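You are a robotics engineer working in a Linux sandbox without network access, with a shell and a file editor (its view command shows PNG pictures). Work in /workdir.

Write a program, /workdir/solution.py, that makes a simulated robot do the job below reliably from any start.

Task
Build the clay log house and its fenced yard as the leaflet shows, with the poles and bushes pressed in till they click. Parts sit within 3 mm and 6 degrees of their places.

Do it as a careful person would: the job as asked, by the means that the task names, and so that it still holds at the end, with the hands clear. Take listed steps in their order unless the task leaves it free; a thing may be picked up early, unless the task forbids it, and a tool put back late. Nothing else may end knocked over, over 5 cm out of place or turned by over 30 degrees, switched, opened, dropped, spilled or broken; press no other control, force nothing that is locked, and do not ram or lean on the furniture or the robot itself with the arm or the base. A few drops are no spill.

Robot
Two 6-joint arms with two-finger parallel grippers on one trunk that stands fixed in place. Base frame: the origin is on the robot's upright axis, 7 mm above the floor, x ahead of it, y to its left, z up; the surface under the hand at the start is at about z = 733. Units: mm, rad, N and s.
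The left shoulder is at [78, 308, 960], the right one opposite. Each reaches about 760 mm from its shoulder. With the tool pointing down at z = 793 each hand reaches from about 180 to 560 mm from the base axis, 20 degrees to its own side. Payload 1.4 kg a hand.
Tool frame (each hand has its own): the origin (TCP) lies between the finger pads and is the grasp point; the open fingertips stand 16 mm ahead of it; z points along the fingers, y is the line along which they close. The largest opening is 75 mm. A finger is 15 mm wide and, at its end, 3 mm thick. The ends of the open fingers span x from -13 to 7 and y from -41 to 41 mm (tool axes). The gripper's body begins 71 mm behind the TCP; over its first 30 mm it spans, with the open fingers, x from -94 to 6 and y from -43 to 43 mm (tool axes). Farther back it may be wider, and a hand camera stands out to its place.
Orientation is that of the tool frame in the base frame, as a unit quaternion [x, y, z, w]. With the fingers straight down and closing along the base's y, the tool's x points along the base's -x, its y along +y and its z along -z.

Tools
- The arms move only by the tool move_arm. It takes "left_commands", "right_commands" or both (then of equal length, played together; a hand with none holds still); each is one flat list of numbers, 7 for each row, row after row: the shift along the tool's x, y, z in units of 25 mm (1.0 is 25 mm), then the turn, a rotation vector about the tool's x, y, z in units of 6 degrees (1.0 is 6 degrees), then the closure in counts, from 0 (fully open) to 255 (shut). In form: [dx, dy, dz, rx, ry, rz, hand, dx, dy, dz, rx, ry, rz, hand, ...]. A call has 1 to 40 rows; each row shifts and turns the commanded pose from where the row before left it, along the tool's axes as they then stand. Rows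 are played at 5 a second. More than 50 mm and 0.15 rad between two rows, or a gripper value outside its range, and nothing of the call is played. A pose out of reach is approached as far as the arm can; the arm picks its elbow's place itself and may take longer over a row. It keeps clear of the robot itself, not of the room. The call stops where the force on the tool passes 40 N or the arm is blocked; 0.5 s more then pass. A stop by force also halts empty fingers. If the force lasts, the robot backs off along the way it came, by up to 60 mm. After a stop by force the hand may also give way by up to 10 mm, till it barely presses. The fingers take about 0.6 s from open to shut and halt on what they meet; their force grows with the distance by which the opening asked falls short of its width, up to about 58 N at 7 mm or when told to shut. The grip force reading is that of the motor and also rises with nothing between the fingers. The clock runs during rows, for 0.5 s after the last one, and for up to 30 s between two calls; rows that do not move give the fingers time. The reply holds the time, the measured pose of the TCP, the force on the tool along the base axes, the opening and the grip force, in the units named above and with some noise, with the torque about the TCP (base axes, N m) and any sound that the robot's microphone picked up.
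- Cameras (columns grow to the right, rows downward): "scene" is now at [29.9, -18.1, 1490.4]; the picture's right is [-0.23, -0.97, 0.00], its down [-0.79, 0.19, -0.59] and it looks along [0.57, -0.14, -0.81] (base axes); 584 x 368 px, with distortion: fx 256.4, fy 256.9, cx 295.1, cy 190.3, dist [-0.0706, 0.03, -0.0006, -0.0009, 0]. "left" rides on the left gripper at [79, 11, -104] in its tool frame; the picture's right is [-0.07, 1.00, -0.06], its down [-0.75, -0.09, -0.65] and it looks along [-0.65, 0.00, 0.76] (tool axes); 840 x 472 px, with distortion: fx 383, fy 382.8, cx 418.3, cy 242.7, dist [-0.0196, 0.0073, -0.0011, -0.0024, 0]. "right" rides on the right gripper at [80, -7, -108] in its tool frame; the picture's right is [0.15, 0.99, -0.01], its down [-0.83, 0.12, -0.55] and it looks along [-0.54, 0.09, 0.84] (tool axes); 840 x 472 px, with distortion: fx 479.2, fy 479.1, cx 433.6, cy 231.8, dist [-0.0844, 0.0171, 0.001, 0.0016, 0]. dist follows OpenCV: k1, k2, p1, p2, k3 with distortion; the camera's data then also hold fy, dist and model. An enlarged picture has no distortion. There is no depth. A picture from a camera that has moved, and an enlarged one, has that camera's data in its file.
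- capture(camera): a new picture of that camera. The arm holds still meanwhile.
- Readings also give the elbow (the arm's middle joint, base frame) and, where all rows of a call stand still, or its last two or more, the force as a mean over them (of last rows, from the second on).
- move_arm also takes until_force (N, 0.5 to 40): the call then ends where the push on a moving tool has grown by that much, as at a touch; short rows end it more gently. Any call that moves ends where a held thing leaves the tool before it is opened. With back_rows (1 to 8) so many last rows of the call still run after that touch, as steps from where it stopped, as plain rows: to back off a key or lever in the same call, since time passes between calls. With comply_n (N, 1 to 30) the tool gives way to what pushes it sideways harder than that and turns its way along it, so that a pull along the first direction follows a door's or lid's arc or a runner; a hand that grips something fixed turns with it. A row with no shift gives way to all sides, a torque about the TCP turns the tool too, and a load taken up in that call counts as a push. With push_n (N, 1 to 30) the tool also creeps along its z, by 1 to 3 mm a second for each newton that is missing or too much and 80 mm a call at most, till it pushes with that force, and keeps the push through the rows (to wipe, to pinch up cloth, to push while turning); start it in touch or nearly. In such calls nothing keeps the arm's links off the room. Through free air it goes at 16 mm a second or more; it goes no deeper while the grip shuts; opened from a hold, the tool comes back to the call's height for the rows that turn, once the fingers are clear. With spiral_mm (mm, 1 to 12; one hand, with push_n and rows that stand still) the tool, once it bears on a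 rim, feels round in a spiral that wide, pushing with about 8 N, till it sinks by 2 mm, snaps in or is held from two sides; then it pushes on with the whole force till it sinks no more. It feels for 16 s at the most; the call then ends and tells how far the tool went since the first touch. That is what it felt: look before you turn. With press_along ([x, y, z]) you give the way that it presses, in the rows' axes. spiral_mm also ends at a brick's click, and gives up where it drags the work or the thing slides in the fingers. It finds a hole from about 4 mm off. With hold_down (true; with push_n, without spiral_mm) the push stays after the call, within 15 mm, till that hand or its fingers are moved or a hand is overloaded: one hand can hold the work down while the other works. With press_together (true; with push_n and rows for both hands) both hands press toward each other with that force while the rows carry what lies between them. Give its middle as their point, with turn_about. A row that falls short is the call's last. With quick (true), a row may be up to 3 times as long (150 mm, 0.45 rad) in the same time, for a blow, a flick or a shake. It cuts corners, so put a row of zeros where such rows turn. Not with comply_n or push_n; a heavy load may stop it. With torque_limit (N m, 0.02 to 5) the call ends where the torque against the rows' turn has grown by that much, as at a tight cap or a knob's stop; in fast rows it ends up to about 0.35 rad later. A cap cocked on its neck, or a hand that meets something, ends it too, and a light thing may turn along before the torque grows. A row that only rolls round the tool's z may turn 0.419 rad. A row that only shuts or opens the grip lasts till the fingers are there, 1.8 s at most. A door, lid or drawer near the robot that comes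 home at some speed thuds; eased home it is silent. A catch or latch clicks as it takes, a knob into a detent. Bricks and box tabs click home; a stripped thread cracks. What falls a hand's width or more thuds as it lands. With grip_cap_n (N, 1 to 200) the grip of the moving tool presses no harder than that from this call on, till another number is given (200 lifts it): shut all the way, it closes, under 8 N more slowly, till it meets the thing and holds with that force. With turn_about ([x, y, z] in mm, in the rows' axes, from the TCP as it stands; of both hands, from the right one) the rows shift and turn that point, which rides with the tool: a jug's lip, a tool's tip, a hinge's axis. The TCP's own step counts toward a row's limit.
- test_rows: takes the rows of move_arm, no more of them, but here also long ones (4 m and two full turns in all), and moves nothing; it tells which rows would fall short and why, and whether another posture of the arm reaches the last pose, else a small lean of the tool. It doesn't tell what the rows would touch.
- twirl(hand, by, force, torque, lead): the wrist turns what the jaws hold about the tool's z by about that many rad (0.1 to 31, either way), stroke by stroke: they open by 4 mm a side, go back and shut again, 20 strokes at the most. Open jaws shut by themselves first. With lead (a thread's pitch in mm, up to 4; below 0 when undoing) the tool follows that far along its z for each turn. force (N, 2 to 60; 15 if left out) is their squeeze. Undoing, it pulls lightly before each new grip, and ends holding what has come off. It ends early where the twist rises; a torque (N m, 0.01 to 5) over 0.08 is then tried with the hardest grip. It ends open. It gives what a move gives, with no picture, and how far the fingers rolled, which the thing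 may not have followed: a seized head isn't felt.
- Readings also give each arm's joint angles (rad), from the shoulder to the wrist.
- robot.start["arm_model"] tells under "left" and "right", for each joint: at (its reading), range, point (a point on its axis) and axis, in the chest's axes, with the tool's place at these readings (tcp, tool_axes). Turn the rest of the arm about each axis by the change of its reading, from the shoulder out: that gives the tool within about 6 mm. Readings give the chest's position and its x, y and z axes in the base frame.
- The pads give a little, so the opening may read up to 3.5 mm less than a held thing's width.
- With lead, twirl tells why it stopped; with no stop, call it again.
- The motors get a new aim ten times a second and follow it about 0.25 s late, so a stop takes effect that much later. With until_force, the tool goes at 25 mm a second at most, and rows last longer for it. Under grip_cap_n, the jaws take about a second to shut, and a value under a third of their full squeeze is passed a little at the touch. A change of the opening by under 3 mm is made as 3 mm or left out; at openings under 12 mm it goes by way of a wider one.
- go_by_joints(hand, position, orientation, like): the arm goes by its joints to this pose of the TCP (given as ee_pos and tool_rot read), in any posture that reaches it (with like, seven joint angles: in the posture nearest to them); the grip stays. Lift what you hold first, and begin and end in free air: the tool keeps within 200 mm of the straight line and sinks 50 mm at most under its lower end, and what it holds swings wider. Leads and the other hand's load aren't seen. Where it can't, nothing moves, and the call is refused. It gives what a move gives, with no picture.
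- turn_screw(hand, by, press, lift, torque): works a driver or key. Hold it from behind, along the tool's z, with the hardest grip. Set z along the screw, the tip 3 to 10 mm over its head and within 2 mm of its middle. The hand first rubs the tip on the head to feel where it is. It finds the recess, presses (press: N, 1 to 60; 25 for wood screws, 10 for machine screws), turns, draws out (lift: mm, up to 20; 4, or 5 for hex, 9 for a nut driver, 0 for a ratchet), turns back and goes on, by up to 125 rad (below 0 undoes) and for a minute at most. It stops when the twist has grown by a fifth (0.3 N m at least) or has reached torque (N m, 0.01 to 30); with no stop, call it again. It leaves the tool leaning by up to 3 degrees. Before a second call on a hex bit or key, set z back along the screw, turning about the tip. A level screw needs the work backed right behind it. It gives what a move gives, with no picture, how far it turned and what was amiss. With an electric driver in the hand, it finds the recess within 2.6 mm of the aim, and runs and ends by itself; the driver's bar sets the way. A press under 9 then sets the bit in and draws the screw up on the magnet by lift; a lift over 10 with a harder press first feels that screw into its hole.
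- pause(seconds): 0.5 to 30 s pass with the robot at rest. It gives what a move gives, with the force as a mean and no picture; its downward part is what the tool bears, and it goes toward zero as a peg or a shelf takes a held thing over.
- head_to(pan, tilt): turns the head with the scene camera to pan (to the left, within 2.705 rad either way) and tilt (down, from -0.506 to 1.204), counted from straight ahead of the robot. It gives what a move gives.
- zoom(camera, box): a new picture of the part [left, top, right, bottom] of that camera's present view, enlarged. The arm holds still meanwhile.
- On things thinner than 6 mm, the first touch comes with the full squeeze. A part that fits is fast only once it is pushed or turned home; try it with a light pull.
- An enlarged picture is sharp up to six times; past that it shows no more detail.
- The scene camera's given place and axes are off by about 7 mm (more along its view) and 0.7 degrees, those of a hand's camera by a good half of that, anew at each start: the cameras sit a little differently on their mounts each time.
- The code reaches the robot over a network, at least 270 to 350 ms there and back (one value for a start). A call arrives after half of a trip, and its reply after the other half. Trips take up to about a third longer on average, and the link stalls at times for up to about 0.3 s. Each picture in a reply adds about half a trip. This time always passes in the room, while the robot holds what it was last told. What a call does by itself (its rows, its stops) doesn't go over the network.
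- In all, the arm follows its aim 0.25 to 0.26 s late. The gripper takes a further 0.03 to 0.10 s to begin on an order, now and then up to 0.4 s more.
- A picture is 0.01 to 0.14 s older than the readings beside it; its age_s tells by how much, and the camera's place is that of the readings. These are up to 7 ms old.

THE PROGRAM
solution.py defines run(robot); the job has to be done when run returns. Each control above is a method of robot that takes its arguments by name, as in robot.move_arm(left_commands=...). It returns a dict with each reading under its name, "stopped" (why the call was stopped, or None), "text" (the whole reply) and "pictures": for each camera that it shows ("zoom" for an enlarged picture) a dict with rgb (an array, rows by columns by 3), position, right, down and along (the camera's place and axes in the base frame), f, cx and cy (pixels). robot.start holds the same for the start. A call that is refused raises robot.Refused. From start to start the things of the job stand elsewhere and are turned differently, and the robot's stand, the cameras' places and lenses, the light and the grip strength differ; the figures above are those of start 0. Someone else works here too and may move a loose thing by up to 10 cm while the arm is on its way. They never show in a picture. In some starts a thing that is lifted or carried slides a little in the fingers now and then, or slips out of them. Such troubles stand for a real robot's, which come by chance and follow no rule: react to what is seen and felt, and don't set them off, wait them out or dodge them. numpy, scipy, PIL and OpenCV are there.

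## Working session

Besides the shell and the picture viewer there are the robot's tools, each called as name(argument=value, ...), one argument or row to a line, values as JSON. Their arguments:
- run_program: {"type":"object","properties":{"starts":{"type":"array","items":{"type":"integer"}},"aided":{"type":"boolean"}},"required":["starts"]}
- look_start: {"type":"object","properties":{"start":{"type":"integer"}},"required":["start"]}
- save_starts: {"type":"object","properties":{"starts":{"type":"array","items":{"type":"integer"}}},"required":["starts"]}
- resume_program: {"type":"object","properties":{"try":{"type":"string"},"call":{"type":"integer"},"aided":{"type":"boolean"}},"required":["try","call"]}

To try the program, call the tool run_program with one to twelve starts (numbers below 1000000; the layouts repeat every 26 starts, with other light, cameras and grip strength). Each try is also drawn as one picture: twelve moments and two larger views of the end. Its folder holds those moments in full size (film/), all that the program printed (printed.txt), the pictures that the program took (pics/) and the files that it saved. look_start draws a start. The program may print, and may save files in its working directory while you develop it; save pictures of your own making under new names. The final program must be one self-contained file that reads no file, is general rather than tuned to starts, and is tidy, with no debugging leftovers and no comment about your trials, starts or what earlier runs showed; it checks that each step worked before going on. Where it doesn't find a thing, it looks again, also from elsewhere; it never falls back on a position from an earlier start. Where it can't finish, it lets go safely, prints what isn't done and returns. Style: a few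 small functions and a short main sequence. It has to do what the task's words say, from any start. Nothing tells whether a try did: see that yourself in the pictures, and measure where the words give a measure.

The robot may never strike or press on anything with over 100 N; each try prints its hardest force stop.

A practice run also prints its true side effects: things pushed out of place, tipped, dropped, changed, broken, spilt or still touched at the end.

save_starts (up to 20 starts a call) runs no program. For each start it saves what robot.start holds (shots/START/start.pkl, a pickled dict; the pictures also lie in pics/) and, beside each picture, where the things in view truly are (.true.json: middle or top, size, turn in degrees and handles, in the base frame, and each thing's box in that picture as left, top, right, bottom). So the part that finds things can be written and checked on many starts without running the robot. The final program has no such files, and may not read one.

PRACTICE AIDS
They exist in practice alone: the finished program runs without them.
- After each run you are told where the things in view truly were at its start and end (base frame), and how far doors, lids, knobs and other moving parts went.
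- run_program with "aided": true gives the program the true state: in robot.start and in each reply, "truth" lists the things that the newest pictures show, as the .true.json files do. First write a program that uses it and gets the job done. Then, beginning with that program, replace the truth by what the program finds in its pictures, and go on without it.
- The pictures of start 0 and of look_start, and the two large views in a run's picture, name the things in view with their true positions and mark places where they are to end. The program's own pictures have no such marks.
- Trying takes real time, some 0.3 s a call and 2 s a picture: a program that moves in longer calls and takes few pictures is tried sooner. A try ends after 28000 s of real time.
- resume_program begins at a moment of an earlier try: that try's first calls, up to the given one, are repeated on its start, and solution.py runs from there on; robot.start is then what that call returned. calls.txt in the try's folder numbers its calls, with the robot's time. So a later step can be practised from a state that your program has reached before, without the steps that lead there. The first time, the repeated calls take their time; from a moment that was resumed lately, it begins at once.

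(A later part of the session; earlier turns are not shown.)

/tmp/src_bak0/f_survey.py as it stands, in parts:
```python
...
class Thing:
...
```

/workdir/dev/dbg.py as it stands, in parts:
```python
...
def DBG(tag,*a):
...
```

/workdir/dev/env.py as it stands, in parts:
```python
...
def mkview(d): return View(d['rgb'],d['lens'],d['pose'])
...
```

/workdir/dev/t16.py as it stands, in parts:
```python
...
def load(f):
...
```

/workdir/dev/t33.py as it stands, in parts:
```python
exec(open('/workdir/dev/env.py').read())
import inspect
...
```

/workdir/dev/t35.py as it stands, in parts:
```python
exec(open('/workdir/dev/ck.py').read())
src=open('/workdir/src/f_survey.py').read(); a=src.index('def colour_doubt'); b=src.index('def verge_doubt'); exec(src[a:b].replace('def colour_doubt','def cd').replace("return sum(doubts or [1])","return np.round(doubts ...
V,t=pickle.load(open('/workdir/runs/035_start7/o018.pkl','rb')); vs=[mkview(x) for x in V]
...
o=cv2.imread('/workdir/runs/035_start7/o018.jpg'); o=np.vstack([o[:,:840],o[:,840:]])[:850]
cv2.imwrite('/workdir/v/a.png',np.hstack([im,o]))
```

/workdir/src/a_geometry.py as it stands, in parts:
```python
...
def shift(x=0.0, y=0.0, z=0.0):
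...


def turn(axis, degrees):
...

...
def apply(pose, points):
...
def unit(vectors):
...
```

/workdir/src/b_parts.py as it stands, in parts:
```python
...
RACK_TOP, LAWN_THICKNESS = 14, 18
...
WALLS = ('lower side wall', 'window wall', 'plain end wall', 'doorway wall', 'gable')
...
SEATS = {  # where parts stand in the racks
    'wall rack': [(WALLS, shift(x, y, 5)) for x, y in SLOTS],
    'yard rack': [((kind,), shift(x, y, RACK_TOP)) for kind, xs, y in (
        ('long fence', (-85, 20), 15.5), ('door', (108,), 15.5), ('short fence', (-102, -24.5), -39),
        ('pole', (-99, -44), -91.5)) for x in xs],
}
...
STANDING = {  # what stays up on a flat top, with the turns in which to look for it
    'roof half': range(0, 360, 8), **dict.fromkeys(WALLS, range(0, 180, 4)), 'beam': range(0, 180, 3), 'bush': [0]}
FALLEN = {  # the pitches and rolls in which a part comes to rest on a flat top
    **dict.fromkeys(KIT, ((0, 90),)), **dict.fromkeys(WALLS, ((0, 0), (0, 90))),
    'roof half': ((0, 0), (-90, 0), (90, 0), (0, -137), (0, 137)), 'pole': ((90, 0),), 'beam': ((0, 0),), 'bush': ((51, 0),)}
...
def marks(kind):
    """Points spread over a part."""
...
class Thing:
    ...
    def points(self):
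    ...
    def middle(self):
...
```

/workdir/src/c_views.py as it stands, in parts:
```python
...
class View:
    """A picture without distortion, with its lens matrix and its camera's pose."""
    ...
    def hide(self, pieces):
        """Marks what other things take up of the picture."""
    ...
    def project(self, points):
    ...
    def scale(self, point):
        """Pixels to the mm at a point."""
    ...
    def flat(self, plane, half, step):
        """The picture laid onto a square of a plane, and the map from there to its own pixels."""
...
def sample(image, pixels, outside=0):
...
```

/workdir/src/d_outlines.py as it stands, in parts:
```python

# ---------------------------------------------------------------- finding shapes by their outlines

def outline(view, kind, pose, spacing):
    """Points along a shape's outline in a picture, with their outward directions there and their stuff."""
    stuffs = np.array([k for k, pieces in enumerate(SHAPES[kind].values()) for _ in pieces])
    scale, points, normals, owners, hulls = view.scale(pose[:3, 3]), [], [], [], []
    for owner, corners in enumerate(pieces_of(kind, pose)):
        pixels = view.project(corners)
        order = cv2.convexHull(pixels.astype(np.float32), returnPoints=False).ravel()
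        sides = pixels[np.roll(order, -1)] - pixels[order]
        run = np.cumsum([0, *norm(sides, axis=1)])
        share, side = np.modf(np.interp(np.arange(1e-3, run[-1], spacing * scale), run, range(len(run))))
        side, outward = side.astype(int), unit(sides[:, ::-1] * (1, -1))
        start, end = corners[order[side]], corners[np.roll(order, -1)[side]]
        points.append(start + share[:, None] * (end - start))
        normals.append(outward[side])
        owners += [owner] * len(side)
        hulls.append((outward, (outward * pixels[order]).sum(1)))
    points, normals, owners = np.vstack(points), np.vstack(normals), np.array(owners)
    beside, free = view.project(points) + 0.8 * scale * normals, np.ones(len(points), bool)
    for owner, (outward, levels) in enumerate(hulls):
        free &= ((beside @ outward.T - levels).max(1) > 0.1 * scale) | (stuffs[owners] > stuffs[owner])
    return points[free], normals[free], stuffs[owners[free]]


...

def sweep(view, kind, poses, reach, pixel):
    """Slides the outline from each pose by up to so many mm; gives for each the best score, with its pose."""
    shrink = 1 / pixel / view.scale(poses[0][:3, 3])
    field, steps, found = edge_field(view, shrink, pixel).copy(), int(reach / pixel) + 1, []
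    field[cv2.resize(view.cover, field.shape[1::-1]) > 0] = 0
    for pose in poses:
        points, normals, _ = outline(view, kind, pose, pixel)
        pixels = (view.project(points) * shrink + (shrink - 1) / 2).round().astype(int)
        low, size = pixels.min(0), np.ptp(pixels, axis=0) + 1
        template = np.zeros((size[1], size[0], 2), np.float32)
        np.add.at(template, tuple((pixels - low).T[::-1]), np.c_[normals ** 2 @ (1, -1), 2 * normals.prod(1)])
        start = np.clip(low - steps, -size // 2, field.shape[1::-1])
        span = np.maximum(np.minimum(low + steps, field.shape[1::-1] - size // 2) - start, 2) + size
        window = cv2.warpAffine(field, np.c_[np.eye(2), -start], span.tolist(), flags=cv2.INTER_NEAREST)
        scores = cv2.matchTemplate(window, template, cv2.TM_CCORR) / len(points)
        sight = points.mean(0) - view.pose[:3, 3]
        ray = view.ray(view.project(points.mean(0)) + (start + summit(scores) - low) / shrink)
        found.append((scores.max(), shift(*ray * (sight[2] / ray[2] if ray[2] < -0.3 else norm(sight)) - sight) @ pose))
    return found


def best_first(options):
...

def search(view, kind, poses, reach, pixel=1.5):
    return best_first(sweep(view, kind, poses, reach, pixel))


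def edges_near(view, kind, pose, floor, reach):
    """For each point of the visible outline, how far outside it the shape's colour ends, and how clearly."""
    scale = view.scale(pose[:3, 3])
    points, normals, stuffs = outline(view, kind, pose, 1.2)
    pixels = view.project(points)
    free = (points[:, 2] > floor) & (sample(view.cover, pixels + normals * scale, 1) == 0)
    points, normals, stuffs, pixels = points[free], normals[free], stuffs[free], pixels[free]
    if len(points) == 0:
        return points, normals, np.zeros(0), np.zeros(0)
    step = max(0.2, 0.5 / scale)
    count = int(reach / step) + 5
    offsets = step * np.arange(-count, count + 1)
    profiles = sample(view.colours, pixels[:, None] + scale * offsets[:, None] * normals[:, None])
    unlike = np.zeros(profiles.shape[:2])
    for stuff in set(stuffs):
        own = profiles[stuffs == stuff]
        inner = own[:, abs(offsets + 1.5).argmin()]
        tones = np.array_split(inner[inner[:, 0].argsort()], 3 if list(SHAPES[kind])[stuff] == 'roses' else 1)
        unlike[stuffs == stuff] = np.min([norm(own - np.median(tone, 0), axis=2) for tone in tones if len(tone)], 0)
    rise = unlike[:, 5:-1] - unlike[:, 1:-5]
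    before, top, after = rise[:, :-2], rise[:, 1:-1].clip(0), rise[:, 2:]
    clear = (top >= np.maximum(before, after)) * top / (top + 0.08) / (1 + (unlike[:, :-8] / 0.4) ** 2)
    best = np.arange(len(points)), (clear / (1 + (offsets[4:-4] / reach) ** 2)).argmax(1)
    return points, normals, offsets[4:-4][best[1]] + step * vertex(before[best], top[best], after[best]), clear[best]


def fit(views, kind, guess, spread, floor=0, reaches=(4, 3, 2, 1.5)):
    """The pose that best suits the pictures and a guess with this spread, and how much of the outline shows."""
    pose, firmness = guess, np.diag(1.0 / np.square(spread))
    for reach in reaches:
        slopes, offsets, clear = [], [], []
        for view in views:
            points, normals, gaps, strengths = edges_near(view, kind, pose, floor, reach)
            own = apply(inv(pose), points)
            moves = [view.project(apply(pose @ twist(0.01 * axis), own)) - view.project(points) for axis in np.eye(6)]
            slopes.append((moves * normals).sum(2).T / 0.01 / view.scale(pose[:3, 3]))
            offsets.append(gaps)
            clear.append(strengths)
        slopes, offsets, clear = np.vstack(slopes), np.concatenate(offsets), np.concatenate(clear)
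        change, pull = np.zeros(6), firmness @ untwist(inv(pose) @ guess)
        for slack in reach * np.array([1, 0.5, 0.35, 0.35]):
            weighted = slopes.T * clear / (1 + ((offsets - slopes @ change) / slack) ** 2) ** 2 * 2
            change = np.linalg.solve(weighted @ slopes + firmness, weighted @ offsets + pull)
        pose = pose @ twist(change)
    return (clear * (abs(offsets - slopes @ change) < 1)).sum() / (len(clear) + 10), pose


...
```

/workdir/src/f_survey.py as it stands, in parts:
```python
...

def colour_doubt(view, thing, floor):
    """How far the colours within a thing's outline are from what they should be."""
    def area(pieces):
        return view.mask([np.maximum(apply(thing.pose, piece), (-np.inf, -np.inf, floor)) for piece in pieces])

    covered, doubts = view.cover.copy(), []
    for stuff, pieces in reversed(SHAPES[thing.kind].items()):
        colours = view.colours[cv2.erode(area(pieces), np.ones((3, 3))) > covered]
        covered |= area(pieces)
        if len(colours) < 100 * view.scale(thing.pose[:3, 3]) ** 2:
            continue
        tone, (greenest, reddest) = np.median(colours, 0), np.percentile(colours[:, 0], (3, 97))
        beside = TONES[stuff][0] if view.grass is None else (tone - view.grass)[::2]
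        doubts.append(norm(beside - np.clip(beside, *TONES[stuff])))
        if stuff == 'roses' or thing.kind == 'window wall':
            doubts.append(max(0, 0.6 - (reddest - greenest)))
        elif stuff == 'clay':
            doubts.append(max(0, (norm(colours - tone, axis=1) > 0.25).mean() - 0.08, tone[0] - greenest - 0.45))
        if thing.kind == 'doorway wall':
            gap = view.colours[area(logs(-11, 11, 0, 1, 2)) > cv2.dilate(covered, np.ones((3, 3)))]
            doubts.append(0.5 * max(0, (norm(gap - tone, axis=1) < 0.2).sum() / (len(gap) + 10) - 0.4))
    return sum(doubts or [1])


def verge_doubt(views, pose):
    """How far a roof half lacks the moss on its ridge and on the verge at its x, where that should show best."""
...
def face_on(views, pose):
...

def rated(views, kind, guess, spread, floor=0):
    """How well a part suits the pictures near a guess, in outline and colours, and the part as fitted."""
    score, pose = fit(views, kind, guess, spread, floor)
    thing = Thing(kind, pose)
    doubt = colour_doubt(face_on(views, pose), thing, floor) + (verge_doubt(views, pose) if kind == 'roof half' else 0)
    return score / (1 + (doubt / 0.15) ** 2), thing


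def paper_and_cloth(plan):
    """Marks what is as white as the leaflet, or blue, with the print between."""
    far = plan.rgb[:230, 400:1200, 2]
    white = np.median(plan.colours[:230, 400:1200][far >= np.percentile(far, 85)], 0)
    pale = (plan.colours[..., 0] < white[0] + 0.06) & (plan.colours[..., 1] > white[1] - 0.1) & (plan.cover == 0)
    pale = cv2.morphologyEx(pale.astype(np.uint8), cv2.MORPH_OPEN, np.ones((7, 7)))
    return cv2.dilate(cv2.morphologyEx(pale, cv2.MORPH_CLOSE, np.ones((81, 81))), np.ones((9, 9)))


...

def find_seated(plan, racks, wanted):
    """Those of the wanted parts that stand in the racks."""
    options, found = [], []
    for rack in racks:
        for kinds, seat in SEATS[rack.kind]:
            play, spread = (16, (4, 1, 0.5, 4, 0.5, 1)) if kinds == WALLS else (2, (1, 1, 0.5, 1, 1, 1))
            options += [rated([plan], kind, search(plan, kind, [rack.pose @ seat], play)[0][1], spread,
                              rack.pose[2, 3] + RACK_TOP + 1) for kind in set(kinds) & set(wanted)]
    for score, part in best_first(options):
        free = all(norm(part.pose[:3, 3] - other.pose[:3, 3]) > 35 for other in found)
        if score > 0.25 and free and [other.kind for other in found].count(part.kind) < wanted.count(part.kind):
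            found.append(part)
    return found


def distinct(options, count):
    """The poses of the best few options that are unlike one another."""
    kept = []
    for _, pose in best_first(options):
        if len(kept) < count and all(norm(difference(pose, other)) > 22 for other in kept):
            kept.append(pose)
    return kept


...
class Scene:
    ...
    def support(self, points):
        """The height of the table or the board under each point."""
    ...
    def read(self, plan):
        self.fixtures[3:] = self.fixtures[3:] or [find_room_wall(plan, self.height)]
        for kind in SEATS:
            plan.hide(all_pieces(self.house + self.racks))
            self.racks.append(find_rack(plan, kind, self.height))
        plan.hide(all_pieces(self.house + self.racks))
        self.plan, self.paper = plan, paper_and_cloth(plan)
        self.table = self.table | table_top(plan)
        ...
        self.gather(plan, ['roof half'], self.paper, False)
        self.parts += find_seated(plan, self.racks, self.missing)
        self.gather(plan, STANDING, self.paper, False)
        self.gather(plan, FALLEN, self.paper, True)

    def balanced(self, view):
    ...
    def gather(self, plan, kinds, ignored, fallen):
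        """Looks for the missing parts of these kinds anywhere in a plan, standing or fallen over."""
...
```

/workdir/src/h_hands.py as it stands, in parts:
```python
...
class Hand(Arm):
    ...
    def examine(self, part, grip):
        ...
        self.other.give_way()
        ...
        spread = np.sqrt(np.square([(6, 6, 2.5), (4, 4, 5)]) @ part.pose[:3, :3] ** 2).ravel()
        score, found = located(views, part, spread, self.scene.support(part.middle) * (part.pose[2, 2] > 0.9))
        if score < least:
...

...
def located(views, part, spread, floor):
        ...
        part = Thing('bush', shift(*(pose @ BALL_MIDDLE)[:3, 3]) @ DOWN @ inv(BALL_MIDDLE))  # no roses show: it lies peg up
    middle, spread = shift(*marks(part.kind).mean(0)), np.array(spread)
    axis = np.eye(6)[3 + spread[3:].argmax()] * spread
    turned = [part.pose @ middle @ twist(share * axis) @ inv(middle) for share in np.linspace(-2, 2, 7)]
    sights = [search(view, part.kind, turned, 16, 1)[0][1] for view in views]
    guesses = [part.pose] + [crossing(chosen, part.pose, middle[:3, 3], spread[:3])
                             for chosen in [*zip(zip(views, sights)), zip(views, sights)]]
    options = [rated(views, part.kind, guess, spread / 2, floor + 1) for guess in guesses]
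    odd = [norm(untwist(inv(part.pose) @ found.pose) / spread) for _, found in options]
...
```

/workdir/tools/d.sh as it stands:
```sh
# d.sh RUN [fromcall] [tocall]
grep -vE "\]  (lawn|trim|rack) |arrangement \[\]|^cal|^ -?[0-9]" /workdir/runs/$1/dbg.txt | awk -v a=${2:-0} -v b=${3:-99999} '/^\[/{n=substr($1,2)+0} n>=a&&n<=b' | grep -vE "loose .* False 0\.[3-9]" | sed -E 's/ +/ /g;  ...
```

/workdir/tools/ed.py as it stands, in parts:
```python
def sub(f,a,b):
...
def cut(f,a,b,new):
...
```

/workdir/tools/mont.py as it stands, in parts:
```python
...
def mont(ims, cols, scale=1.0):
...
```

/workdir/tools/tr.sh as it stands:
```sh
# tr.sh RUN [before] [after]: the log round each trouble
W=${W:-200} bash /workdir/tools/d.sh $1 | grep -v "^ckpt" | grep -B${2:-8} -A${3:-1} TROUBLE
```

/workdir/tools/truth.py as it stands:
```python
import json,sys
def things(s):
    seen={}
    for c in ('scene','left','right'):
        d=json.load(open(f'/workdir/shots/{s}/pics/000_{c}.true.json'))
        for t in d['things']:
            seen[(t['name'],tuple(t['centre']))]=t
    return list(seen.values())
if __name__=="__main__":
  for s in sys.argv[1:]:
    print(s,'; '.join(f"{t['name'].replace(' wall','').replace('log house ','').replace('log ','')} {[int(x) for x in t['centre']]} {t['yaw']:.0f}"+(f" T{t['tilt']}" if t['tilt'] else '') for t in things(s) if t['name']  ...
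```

resume_program(
  try="035_start10",
  call=63,
  aided=true,
)

```text
start 10: the program ran to its end; ended at 124 s after 31 calls; force stops 0; side effects: lh roof0 is still touched; picture: runs/036_start10/film.png
truly, at the start (base frame, mm): log house lawn middle [527.0, -43.0, 785.0], turned -77.0 degrees; lower side wall middle [618.0, -392.0, 770.0], turned 94.0 degrees; lower side wall middle [606.0, -257.0, 769.0], turned -86.0 degrees; doorway wall middle [554.0, -396.0, 769.0], turned 93.0 degrees; plain end wall middle [548.0, -260.0, 769.0], turned 94.0 degrees; window wall middle [499.0, -400.0, 764.0], turned -86.0 degrees; window wall middle [396.0, 279.0, 759.0], turned -94.0 degrees; log gable middle [441.0, -403.0, 782.0], turned -86.0 degrees; log gable middle [432.0, -267.0, 782.0], turned -86.0 degrees; plank door middle [520.0, 362.0, 768.0], turned -91.0 degrees; ridge beam middle [609.0, 340.0, 764.0], turned -23.0 degrees; roof half middle [447.0, 173.0, 790.0], turned -94.0 degrees; roof half middle [627.0, -397.0, 784.0], turned 2.0 degrees; long fence middle [516.0, 169.0, 771.0], turned 89.0 degrees; long fence middle [518.0, 274.0, 771.0], turned -91.0 degrees; short fence middle [570.0, 151.0, 771.0], turned -91.0 degrees
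truly, at the end (base frame, mm): log house lawn middle [527.0, -43.0, 785.0], turned -77.0 degrees; lower side wall middle [618.0, -392.0, 770.0], turned 94.0 degrees; lower side wall middle [606.0, -257.0, 769.0], turned -86.0 degrees; doorway wall middle [554.0, -396.0, 769.0], turned 93.0 degrees; plain end wall middle [548.0, -260.0, 769.0], turned 94.0 degrees; window wall middle [499.0, -400.0, 764.0], turned -86.0 degrees; window wall middle [396.0, 279.0, 759.0], turned -94.0 degrees; log gable middle [441.0, -403.0, 782.0], turned -86.0 degrees; log gable middle [432.0, -267.0, 782.0], turned -86.0 degrees; plank door middle [520.0, 362.0, 768.0], turned -91.0 degrees; ridge beam middle [609.0, 340.0, 764.0], turned -23.0 degrees; roof half middle [421.0, 19.0, 986.0], turned -146.0 degrees; roof half middle [627.0, -397.0, 784.0], turned 2.0 degrees; long fence middle [516.0, 169.0, 771.0], turned 89.0 degrees; long fence middle [518.0, 274.0, 771.0], turned -91.0 degrees; short fence middle [571.0, 228.0, 771.0], turned -91.0 degrees
real s 48 cpu 2
```

```bash
cd /workdir && cat > dev/t36.py <<'E'
exec(open('/workdir/dev/env.py').read())
V,pose=pickle.load(open('/workdir/runs/036_start10/roof.pkl','rb')); ims=[]; print(len(V))
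for k,x in enumerate(V):
    v=mkview(x); v.hide([]); g=search(v,'roof half',[pose],20,1)[0][1]; s,p=fit([v],'roof half',g,(5,5,5,4,4,4),0,(4,3,2,2,1.5,1.5)); x['fit']=p
    c=apply(p,(0,0,28)); q=v.project(c); kk=250/(72*v.scale(c)); M=np.array([[kk,0,250-kk*q[0]],[0,kk,250-kk*q[1]],[0,0,1]])
    im=bgr(cv2.warpAffine(v.rgb,M[:2],(500,500),flags=cv2.INTER_CUBIC)); im=(255*(im/255)**.55).astype(np.uint8); w=View(im,M@v.lens,v.pose)
    for q in w.project(outline(w,'roof half',p,2)[0]).round().astype(int): cv2.circle(im,q.tolist(),0,(255,255,0))
    cv2.putText(im,f'{k} {s:.2f}',(5,20),0,.6,(255,255,255),2); ims.append(im)
cv2.imwrite('/workdir/v/a.png',mont(ims,4,1)); pickle.dump(V,open('/workdir/dev/roofv.pkl','wb'))
E
python3 dev/t36.py
```

```text
10
```

View /workdir/v/a.png

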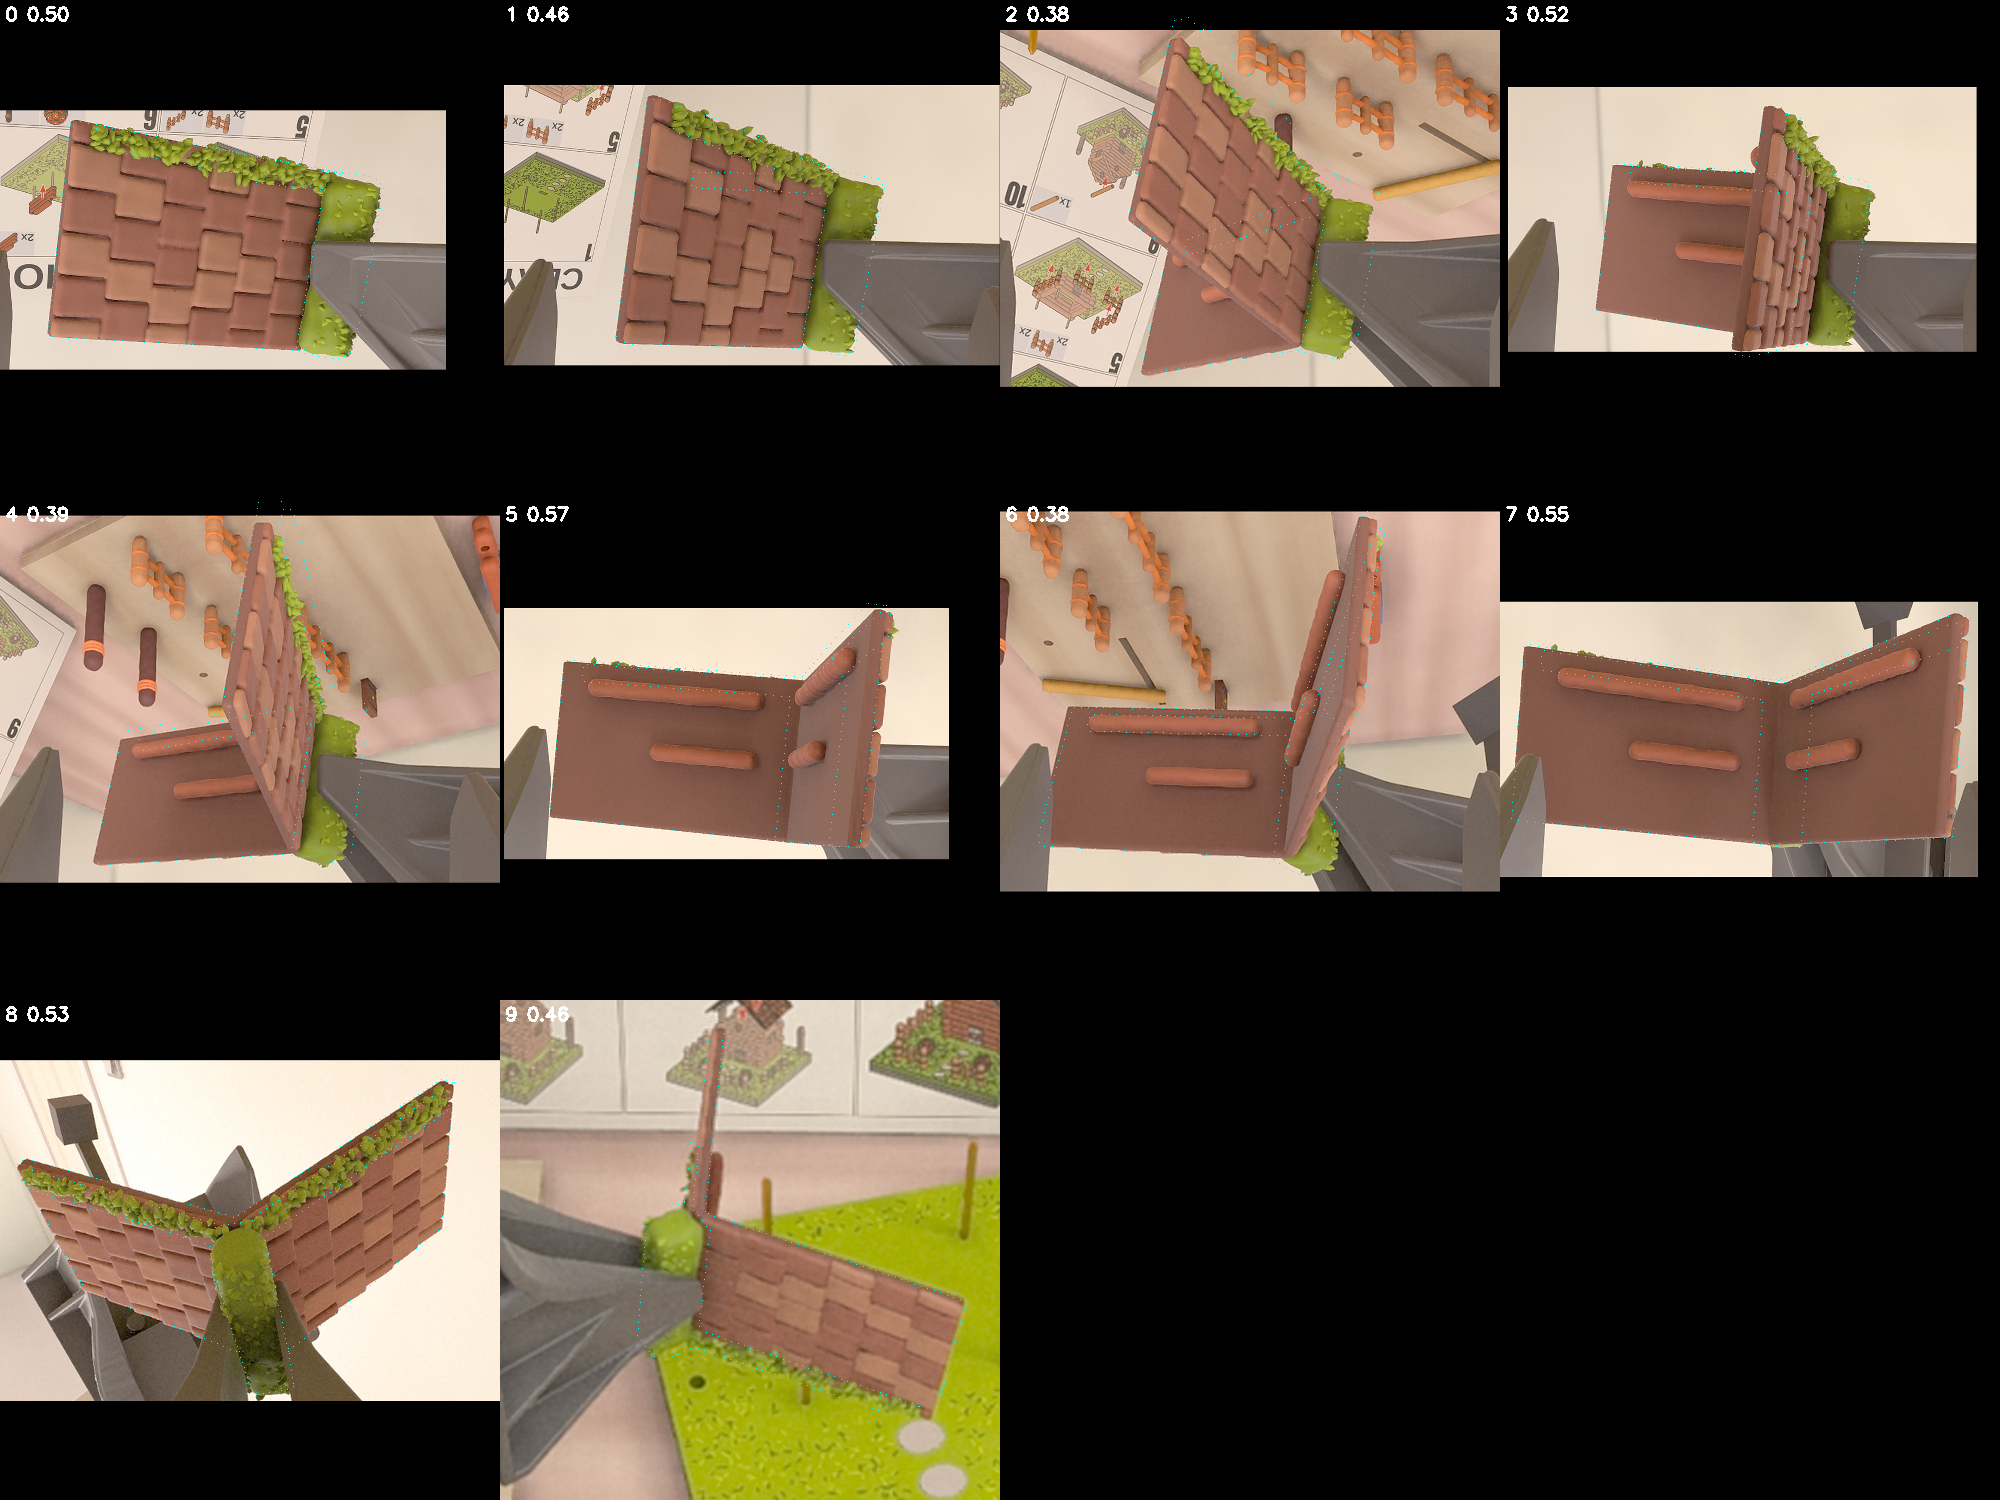

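```bash
cd /workdir && cat > dev/t37.py <<'E'
exec(open('/workdir/dev/env.py').read())
V=pickle.load(open('/workdir/dev/roofv.pkl','rb')); ims=[]
def grid(im,half,step):
    im=np.ascontiguousarray((255*(bgr(im)/255)**.55).astype(np.uint8))
    for a in range(-half,half+1,5):
        for b in range(-half,half+1,5): cv2.circle(im,(round((a+half)/step),round((b+half)/step)),1 if a%25 and b%25 else 2,(255,255,0),-1)
    return im
for k,off in ((7,-2),(5,-2),(0,4)):
    v=mkview(V[k]); p=V[k]['fit']; eye=apply(inv(p),v.pose[:3,3])
    planes=[shift(0,s*30.3,22.85)@turn('x',-s*37)@shift(z=off) for s in (-1,1)]; pl=max(planes,key=lambda q:np.sign(off)*unit(apply(inv(q),eye))[2]); print(unit(apply(inv(pl),eye)))
    ims.append(grid(v.flat(p@pl,45,.1)[0],45,.1)[:,150:750])
cv2.imwrite('/workdir/v/a.png',np.hstack(ims))
E
python3 dev/t37.py
```

```text
[-0.17 -0.09 -0.98]
[-0.11  0.27 -0.96]
[0.06 0.53 0.85]
```

View /workdir/v/a.png

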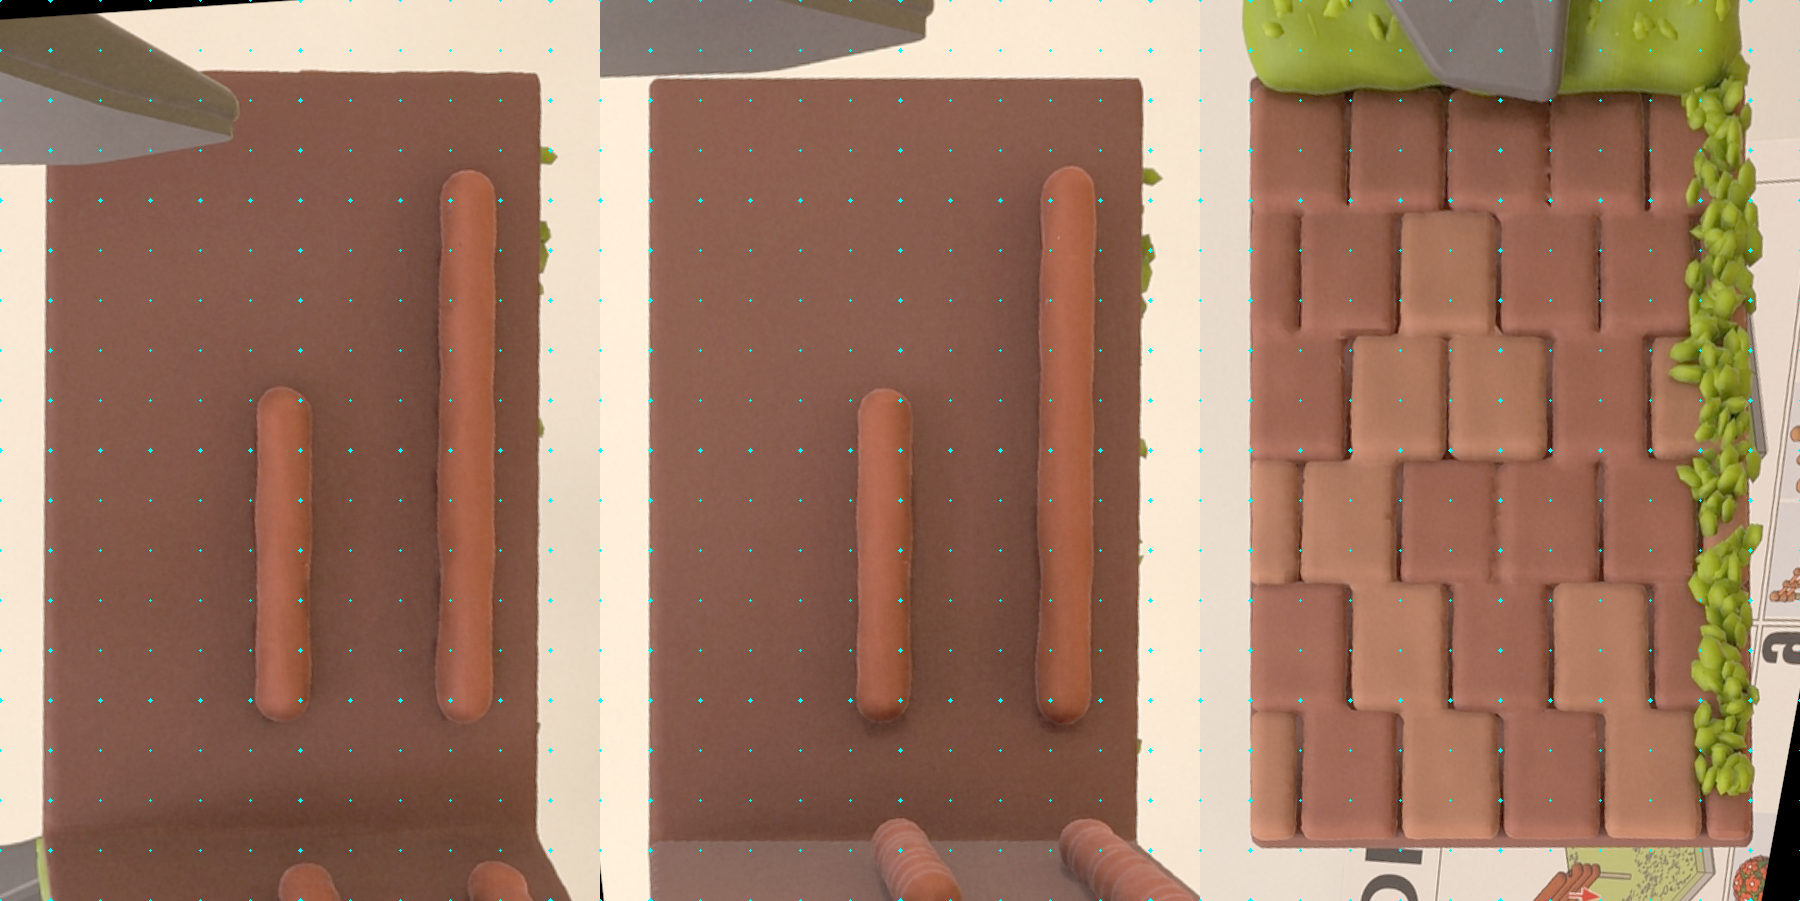

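```bash
cd /workdir && cat > /tmp/e.py <<'E'
exec(open('/workdir/tools/ed.py').read())
f='src/d_outlines.py'
sub(f,'''def outline(view, kind, pose, spacing):
    """Points along a shape's outline in a picture, with their outward directions there and their stuff."""''',
'''def outline(view, kind, pose, spacing, foot=WHOLE):
    """Points along a shape's outline in a picture, with their outward directions there and their stuff."""''')
sub(f,"""# ---------------------------------------------------------------- finding shapes by their outlines
""","""# ---------------------------------------------------------------- finding shapes by their outlines
# Below the height called foot, along its own z, a shape is hidden in a slot or a hole.

WHOLE = -100

""")
sub(f,"normals, np.ones(len(points), bool)","normals, apply(inv(pose), points)[:, 2] > foot")
sub(f,"def sweep(view, kind, poses, reach, pixel):","def sweep(view, kind, poses, reach, pixel, foot=WHOLE):")
sub(f,"outline(view, kind, pose, pixel)","outline(view, kind, pose, pixel, foot)")
sub(f,"""reach, pixel=1.5):
    return best_first(sweep(view, kind, poses, reach, pixel))""","""reach, pixel=1.5, foot=WHOLE):
    return best_first(sweep(view, kind, poses, reach, pixel, foot))""")
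sub(f,"def edges_near(view, kind, pose, floor, reach)","def edges_near(view, kind, pose, foot, reach)")
sub(f,"outline(view, kind, pose, 1.2)","outline(view, kind, pose, 1.2, foot)")
sub(f,"(points[:, 2] > floor) & (sample(view.cover, pixels + normals * scale, 1) == 0)","sample(view.cover, pixels + normals * scale, 1) == 0")
sub(f,"spread, floor=0, reaches=(4, 3, 2, 1.5)):","spread, foot=WHOLE):")
sub(f,"for reach in reaches:","for reach in (4, 3, 2, 1.5):")
sub(f,"pose, floor, reach)","pose, foot, reach)")
f='src/f_survey.py'
sub(f,"def colour_doubt(view, thing, floor)","def colour_doubt(view, thing, foot)")
sub(f,"np.maximum(apply(thing.pose, piece), (-np.inf, -np.inf, floor))","apply(thing.pose, np.maximum(piece, (-np.inf, -np.inf, foot)))")
cut(f,"def rated","def paper_and",'''def rated(views, kind, guess, spread, foot=WHOLE, trust=0):
    """How well a part suits the pictures near a guess, and the part as fitted; in wrong colours it keeps the share trust."""
    score, pose = fit(views, kind, guess, spread, foot)
    thing = Thing(kind, pose)
    doubt = colour_doubt(face_on(views, pose), thing, foot) + (verge_doubt(views, pose) if kind == 'roof half' else 0)
    return score * (trust + (1 - trust) / (1 + (doubt / 0.15) ** 2)), thing


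''')
cut(f,"def find_seated","def distinct",'''def find_seated(plan, racks, wanted, least):
    """Those of the wanted parts that stand in the racks, with at least this score."""
    options, found = [], []
    for rack in racks:
        for kinds, seat in SEATS[rack.kind]:
            play, spread = (16, (4, 1, 0.5, 4, 0.5, 1)) if kinds == WALLS else (2, (1, 1, 0.5, 1, 1, 1))
            poses, foot = [rack.pose @ seat @ turn('x', spread[3] * lean) for lean in range(-4, 5)], RACK_TOP + 1 - seat[2, 3]
            options += [rated([plan], kind, search(plan, kind, poses, play, 1.5, foot)[0][1], spread, foot)
                        for kind in set(kinds) & set(wanted)]
    for score, part in best_first(options):
        free = all(norm(part.pose[:3, 3] - other.pose[:3, 3]) > 35 for other in found)
        if score > least and free and [other.kind for other in found].count(part.kind) < wanted.count(part.kind):
            found.append(part)
            DBG(' seated', part.kind, score)
    return found


''')
sub(f,"""        self.parts += find_seated(plan, self.racks, self.missing)
        self.gather(plan, STANDING, self.paper, False)
        self.gather(plan, FALLEN, self.paper, True)
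""","""        self.parts += find_seated(plan, self.racks, self.missing, 0.25)
        self.gather(plan, STANDING, self.paper, False)
        self.gather(plan, FALLEN, self.paper, True)
        self.parts += find_seated(plan, self.racks, self.missing, 0.08)
""")
f='src/h_hands.py'
sub(f,"""    middle, spread = shift(*marks(part.kind).mean(0)), np.array(spread)
""","""    middle, spread = shift(*marks(part.kind).mean(0)), np.array(spread)
    foot = min(floor + 1 - part.pose[2, 3], middle[2, 3]) if part.pose[2, 2] > 0.9 else WHOLE
""")
sub(f,"turned, 16, 1)","turned, 16, 1, foot)")
sub(f,"spread / 2, floor + 1)","spread / 2, foot, 0.3)")
sub(f,"self.scene.support(part.middle) * (part.pose[2, 2] > 0.9))","self.scene.support(part.middle))")
sub('tools/d.sh',"(lawn|trim|rack)","(lawn|trim|rack|seated)")
E
python3 /tmp/e.py; grep -n "floor" src/*.py | cut -c1-150; cat dev/t22.py dev/t23.py | head -50; head -30 dev/t9.py
```

```text
src/h_hands.py:254:def located(views, part, spread, floor):
src/h_hands.py:259:        LOCATED(views, part, spread, floor, Thing('bush', pose), score, sights)
src/h_hands.py:264:    foot = min(floor + 1 - part.pose[2, 3], middle[2, 3]) if part.pose[2, 2] > 0.9 else WHOLE
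src/h_hands.py:273:    LOCATED(views, part, spread, floor, found, score, options)
# verge contrast in close-ups and plans
exec(open('/workdir/dev/env.py').read())
def contrast(view,pose):
    out=[]
    eye=apply(inv(pose),view.pose[:3,3])
    for yaw in (0,180):
        ps=[apply(pose,p*(1 if yaw==0 else -1,1,1)) for p in roof_moss()[1:] if eye@(0,0.6*np.sign(p[0,1]),0.8)>0.25*norm(eye)]
        c=view.colours[view.mask(ps)>view.cover][:,0]
        out.append(np.mean(c) if len(c) else np.nan)
    return out[1]-out[0]
for f in sorted(glob.glob('/workdir/runs/03[023]*/o*.pkl')):
    V,t=pickle.load(open(f,'rb'))
    if t['kind']=='roof half' and not ('033_start2' in f and int(f[-7:-4])>86): print(f[14:],np.array([contrast(v,t['pose']) for x in V for v in [mkview(x)] if not setattr(v,'cover',x['cover'])]))
for s in range(20):
    d=pickle.load(open(f'/workdir/dev/sc{s}.pkl','rb')); v=mkview(d['plan']); v.hide([]); T=[p for k,p,_ in truthparts(s,d['lawn']) if k=='roof half']; o=[]
    for p in d['parts']:
        if p['kind']=='roof half':
            t=min(T,key=lambda t:norm((t-p['pose'])[:3,3])); 
            o.append((round(difference(t,p['pose'])[5]),[(round(float(sc),2),round(float(contrast(v,q)),2)) for y in (0,180) for sc,q in [fit([v],'roof half',p['pose']@turn('z',y),(5,5,6,4,4,5))]]))
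    print(s,o)
# colour doubt with the carried-over grass colour, on true finds
exec(open('/workdir/dev/env.py').read())
for run in sys.argv[1:]:
    d=pickle.load(open(sorted(glob.glob(f'/workdir/runs/{run}/s*.pkl'),key=os.path.getmtime)[1],'rb')); l=Lawn.__new__(Lawn); l.kind='lawn'; l.pose=d['lawn']; sc=Scene(None,[],l); plan=sc.plan=mkview(d['plan'])
    plan.grass=np.median(plan.colours[plan.mask(l.pieces)>0],0); out={}
    for f in sorted(glob.glob(f'/workdir/runs/{run}/o*.pkl'))[:80]:
        V,t=pickle.load(open(f,'rb')); th=Thing(t['kind'],t['pose'])
        for x in V:
            v=mkview(x); v.cover=x['cover']; a=colour_doubt(v,th,0); sc.balanced(v); out.setdefault(th.kind,[]).append(colour_doubt(v,th,0)-a)
    for k,v in out.items(): print(run,k,np.sort(v)[::-1][:8],len(v))
exec(open('/workdir/dev/env.py').read())
ims=[]
for s in [int(a) for a in sys.argv[2:]]:
    t=time.time(); sc=mkscene(s); arms=mkarms(s); A=arrangement(sc,arms); im=bgr(sc.plan.rgb)
    out=f'{s} '+' '.join(f'{b.kind[:4]}{w.astype(int)}' for b,w in A)+f' {time.time()-t:.1f}s'
    for b,w in A:
        rd=riders(b,sc.parts) if b.kind!='lawn' else []
        g=footprint([b],[(0,0),w],15); loose=[p for p in sc.parts if not any(p in riders(r,sc.parts) for r in sc.racks) and overlap(g,footprint([p]))]
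        out+=' inway:'+','.join(p.kind[:4] for p in loose) if loose else ''
        cv2.polylines(im,[sc.plan.project(np.insert(footprint([b],[w])[:,0],2,sc.height+14,1)).astype(int)],True,(255,0,0),3)
        for p in loose: p.pose=shift(0,0,2000)@p.pose
        if b.kind=='lawn': sc.lawn.pose=shift(*w)@sc.lawn.pose
        else:
            for p in rd+[b]: p.pose=shift(*w)@p.pose
    t=time.time()
    for kind,place in chain(*STEPS):
        c=[p for p in sc.parts if p.kind==kind]; m=best_move(arms,sc.things,c,turns_of(kind,sc.lawn.pose@place))
        if m is None:
            if c[0].pose[2,3]<1500:
                pk=[a.name[0] for a in arms if any(best_move([a],sc.things,[p],[p.pose]) for p in c)]; out+=f' FAIL {kind} pick{pk}'
            sc.parts.remove(c[0])
        else: sc.parts.remove(m[1])
        sc.built.append((kind,place))
    print(out,f'{time.time()-t:.1f}s'); ims.append(im[:700,:1400])
cv2.imwrite(f'v/{sys.argv[1]}.png',mont(ims,4,.33))
```

```bash
cd /workdir && ls && wc -l src/*.py && cat mk.sh && ls runs | tail -20
```

```text
dev
mk.sh
pics
runs
shots
solution.py
src
start0
tools
v
    85 src/a_geometry.py
   174 src/b_parts.py
   250 src/c_views.py
   158 src/d_outlines.py
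   275 src/e_arm.py
   248 src/f_survey.py
   371 src/g_plans.py
   274 src/h_hands.py
   128 src/i_fitting.py
   139 src/j_boards.py
   174 src/k_main.py
  2276 total
#!/bin/bash
# mk.sh [run call]
cd /workdir; cat src/*.py ${MAIN:-} dev/dbg.py > solution.py
if [ -n "$1" ]; then echo "RESUME=('$1',$2)" >> solution.py; else echo "RESUME=None" >> solution.py; fi
python3 -c "compile(open('solution.py').read(),'s','exec')"
029_start13
029_start2
030_start1
030_start3
030_start5
031_start1
032_start1
033_start2
033_start3
033_start5
034_start0
034_start13
034_start4
035_start10
035_start11
035_start6
035_start7
035_start8
035_start9
036_start10
```

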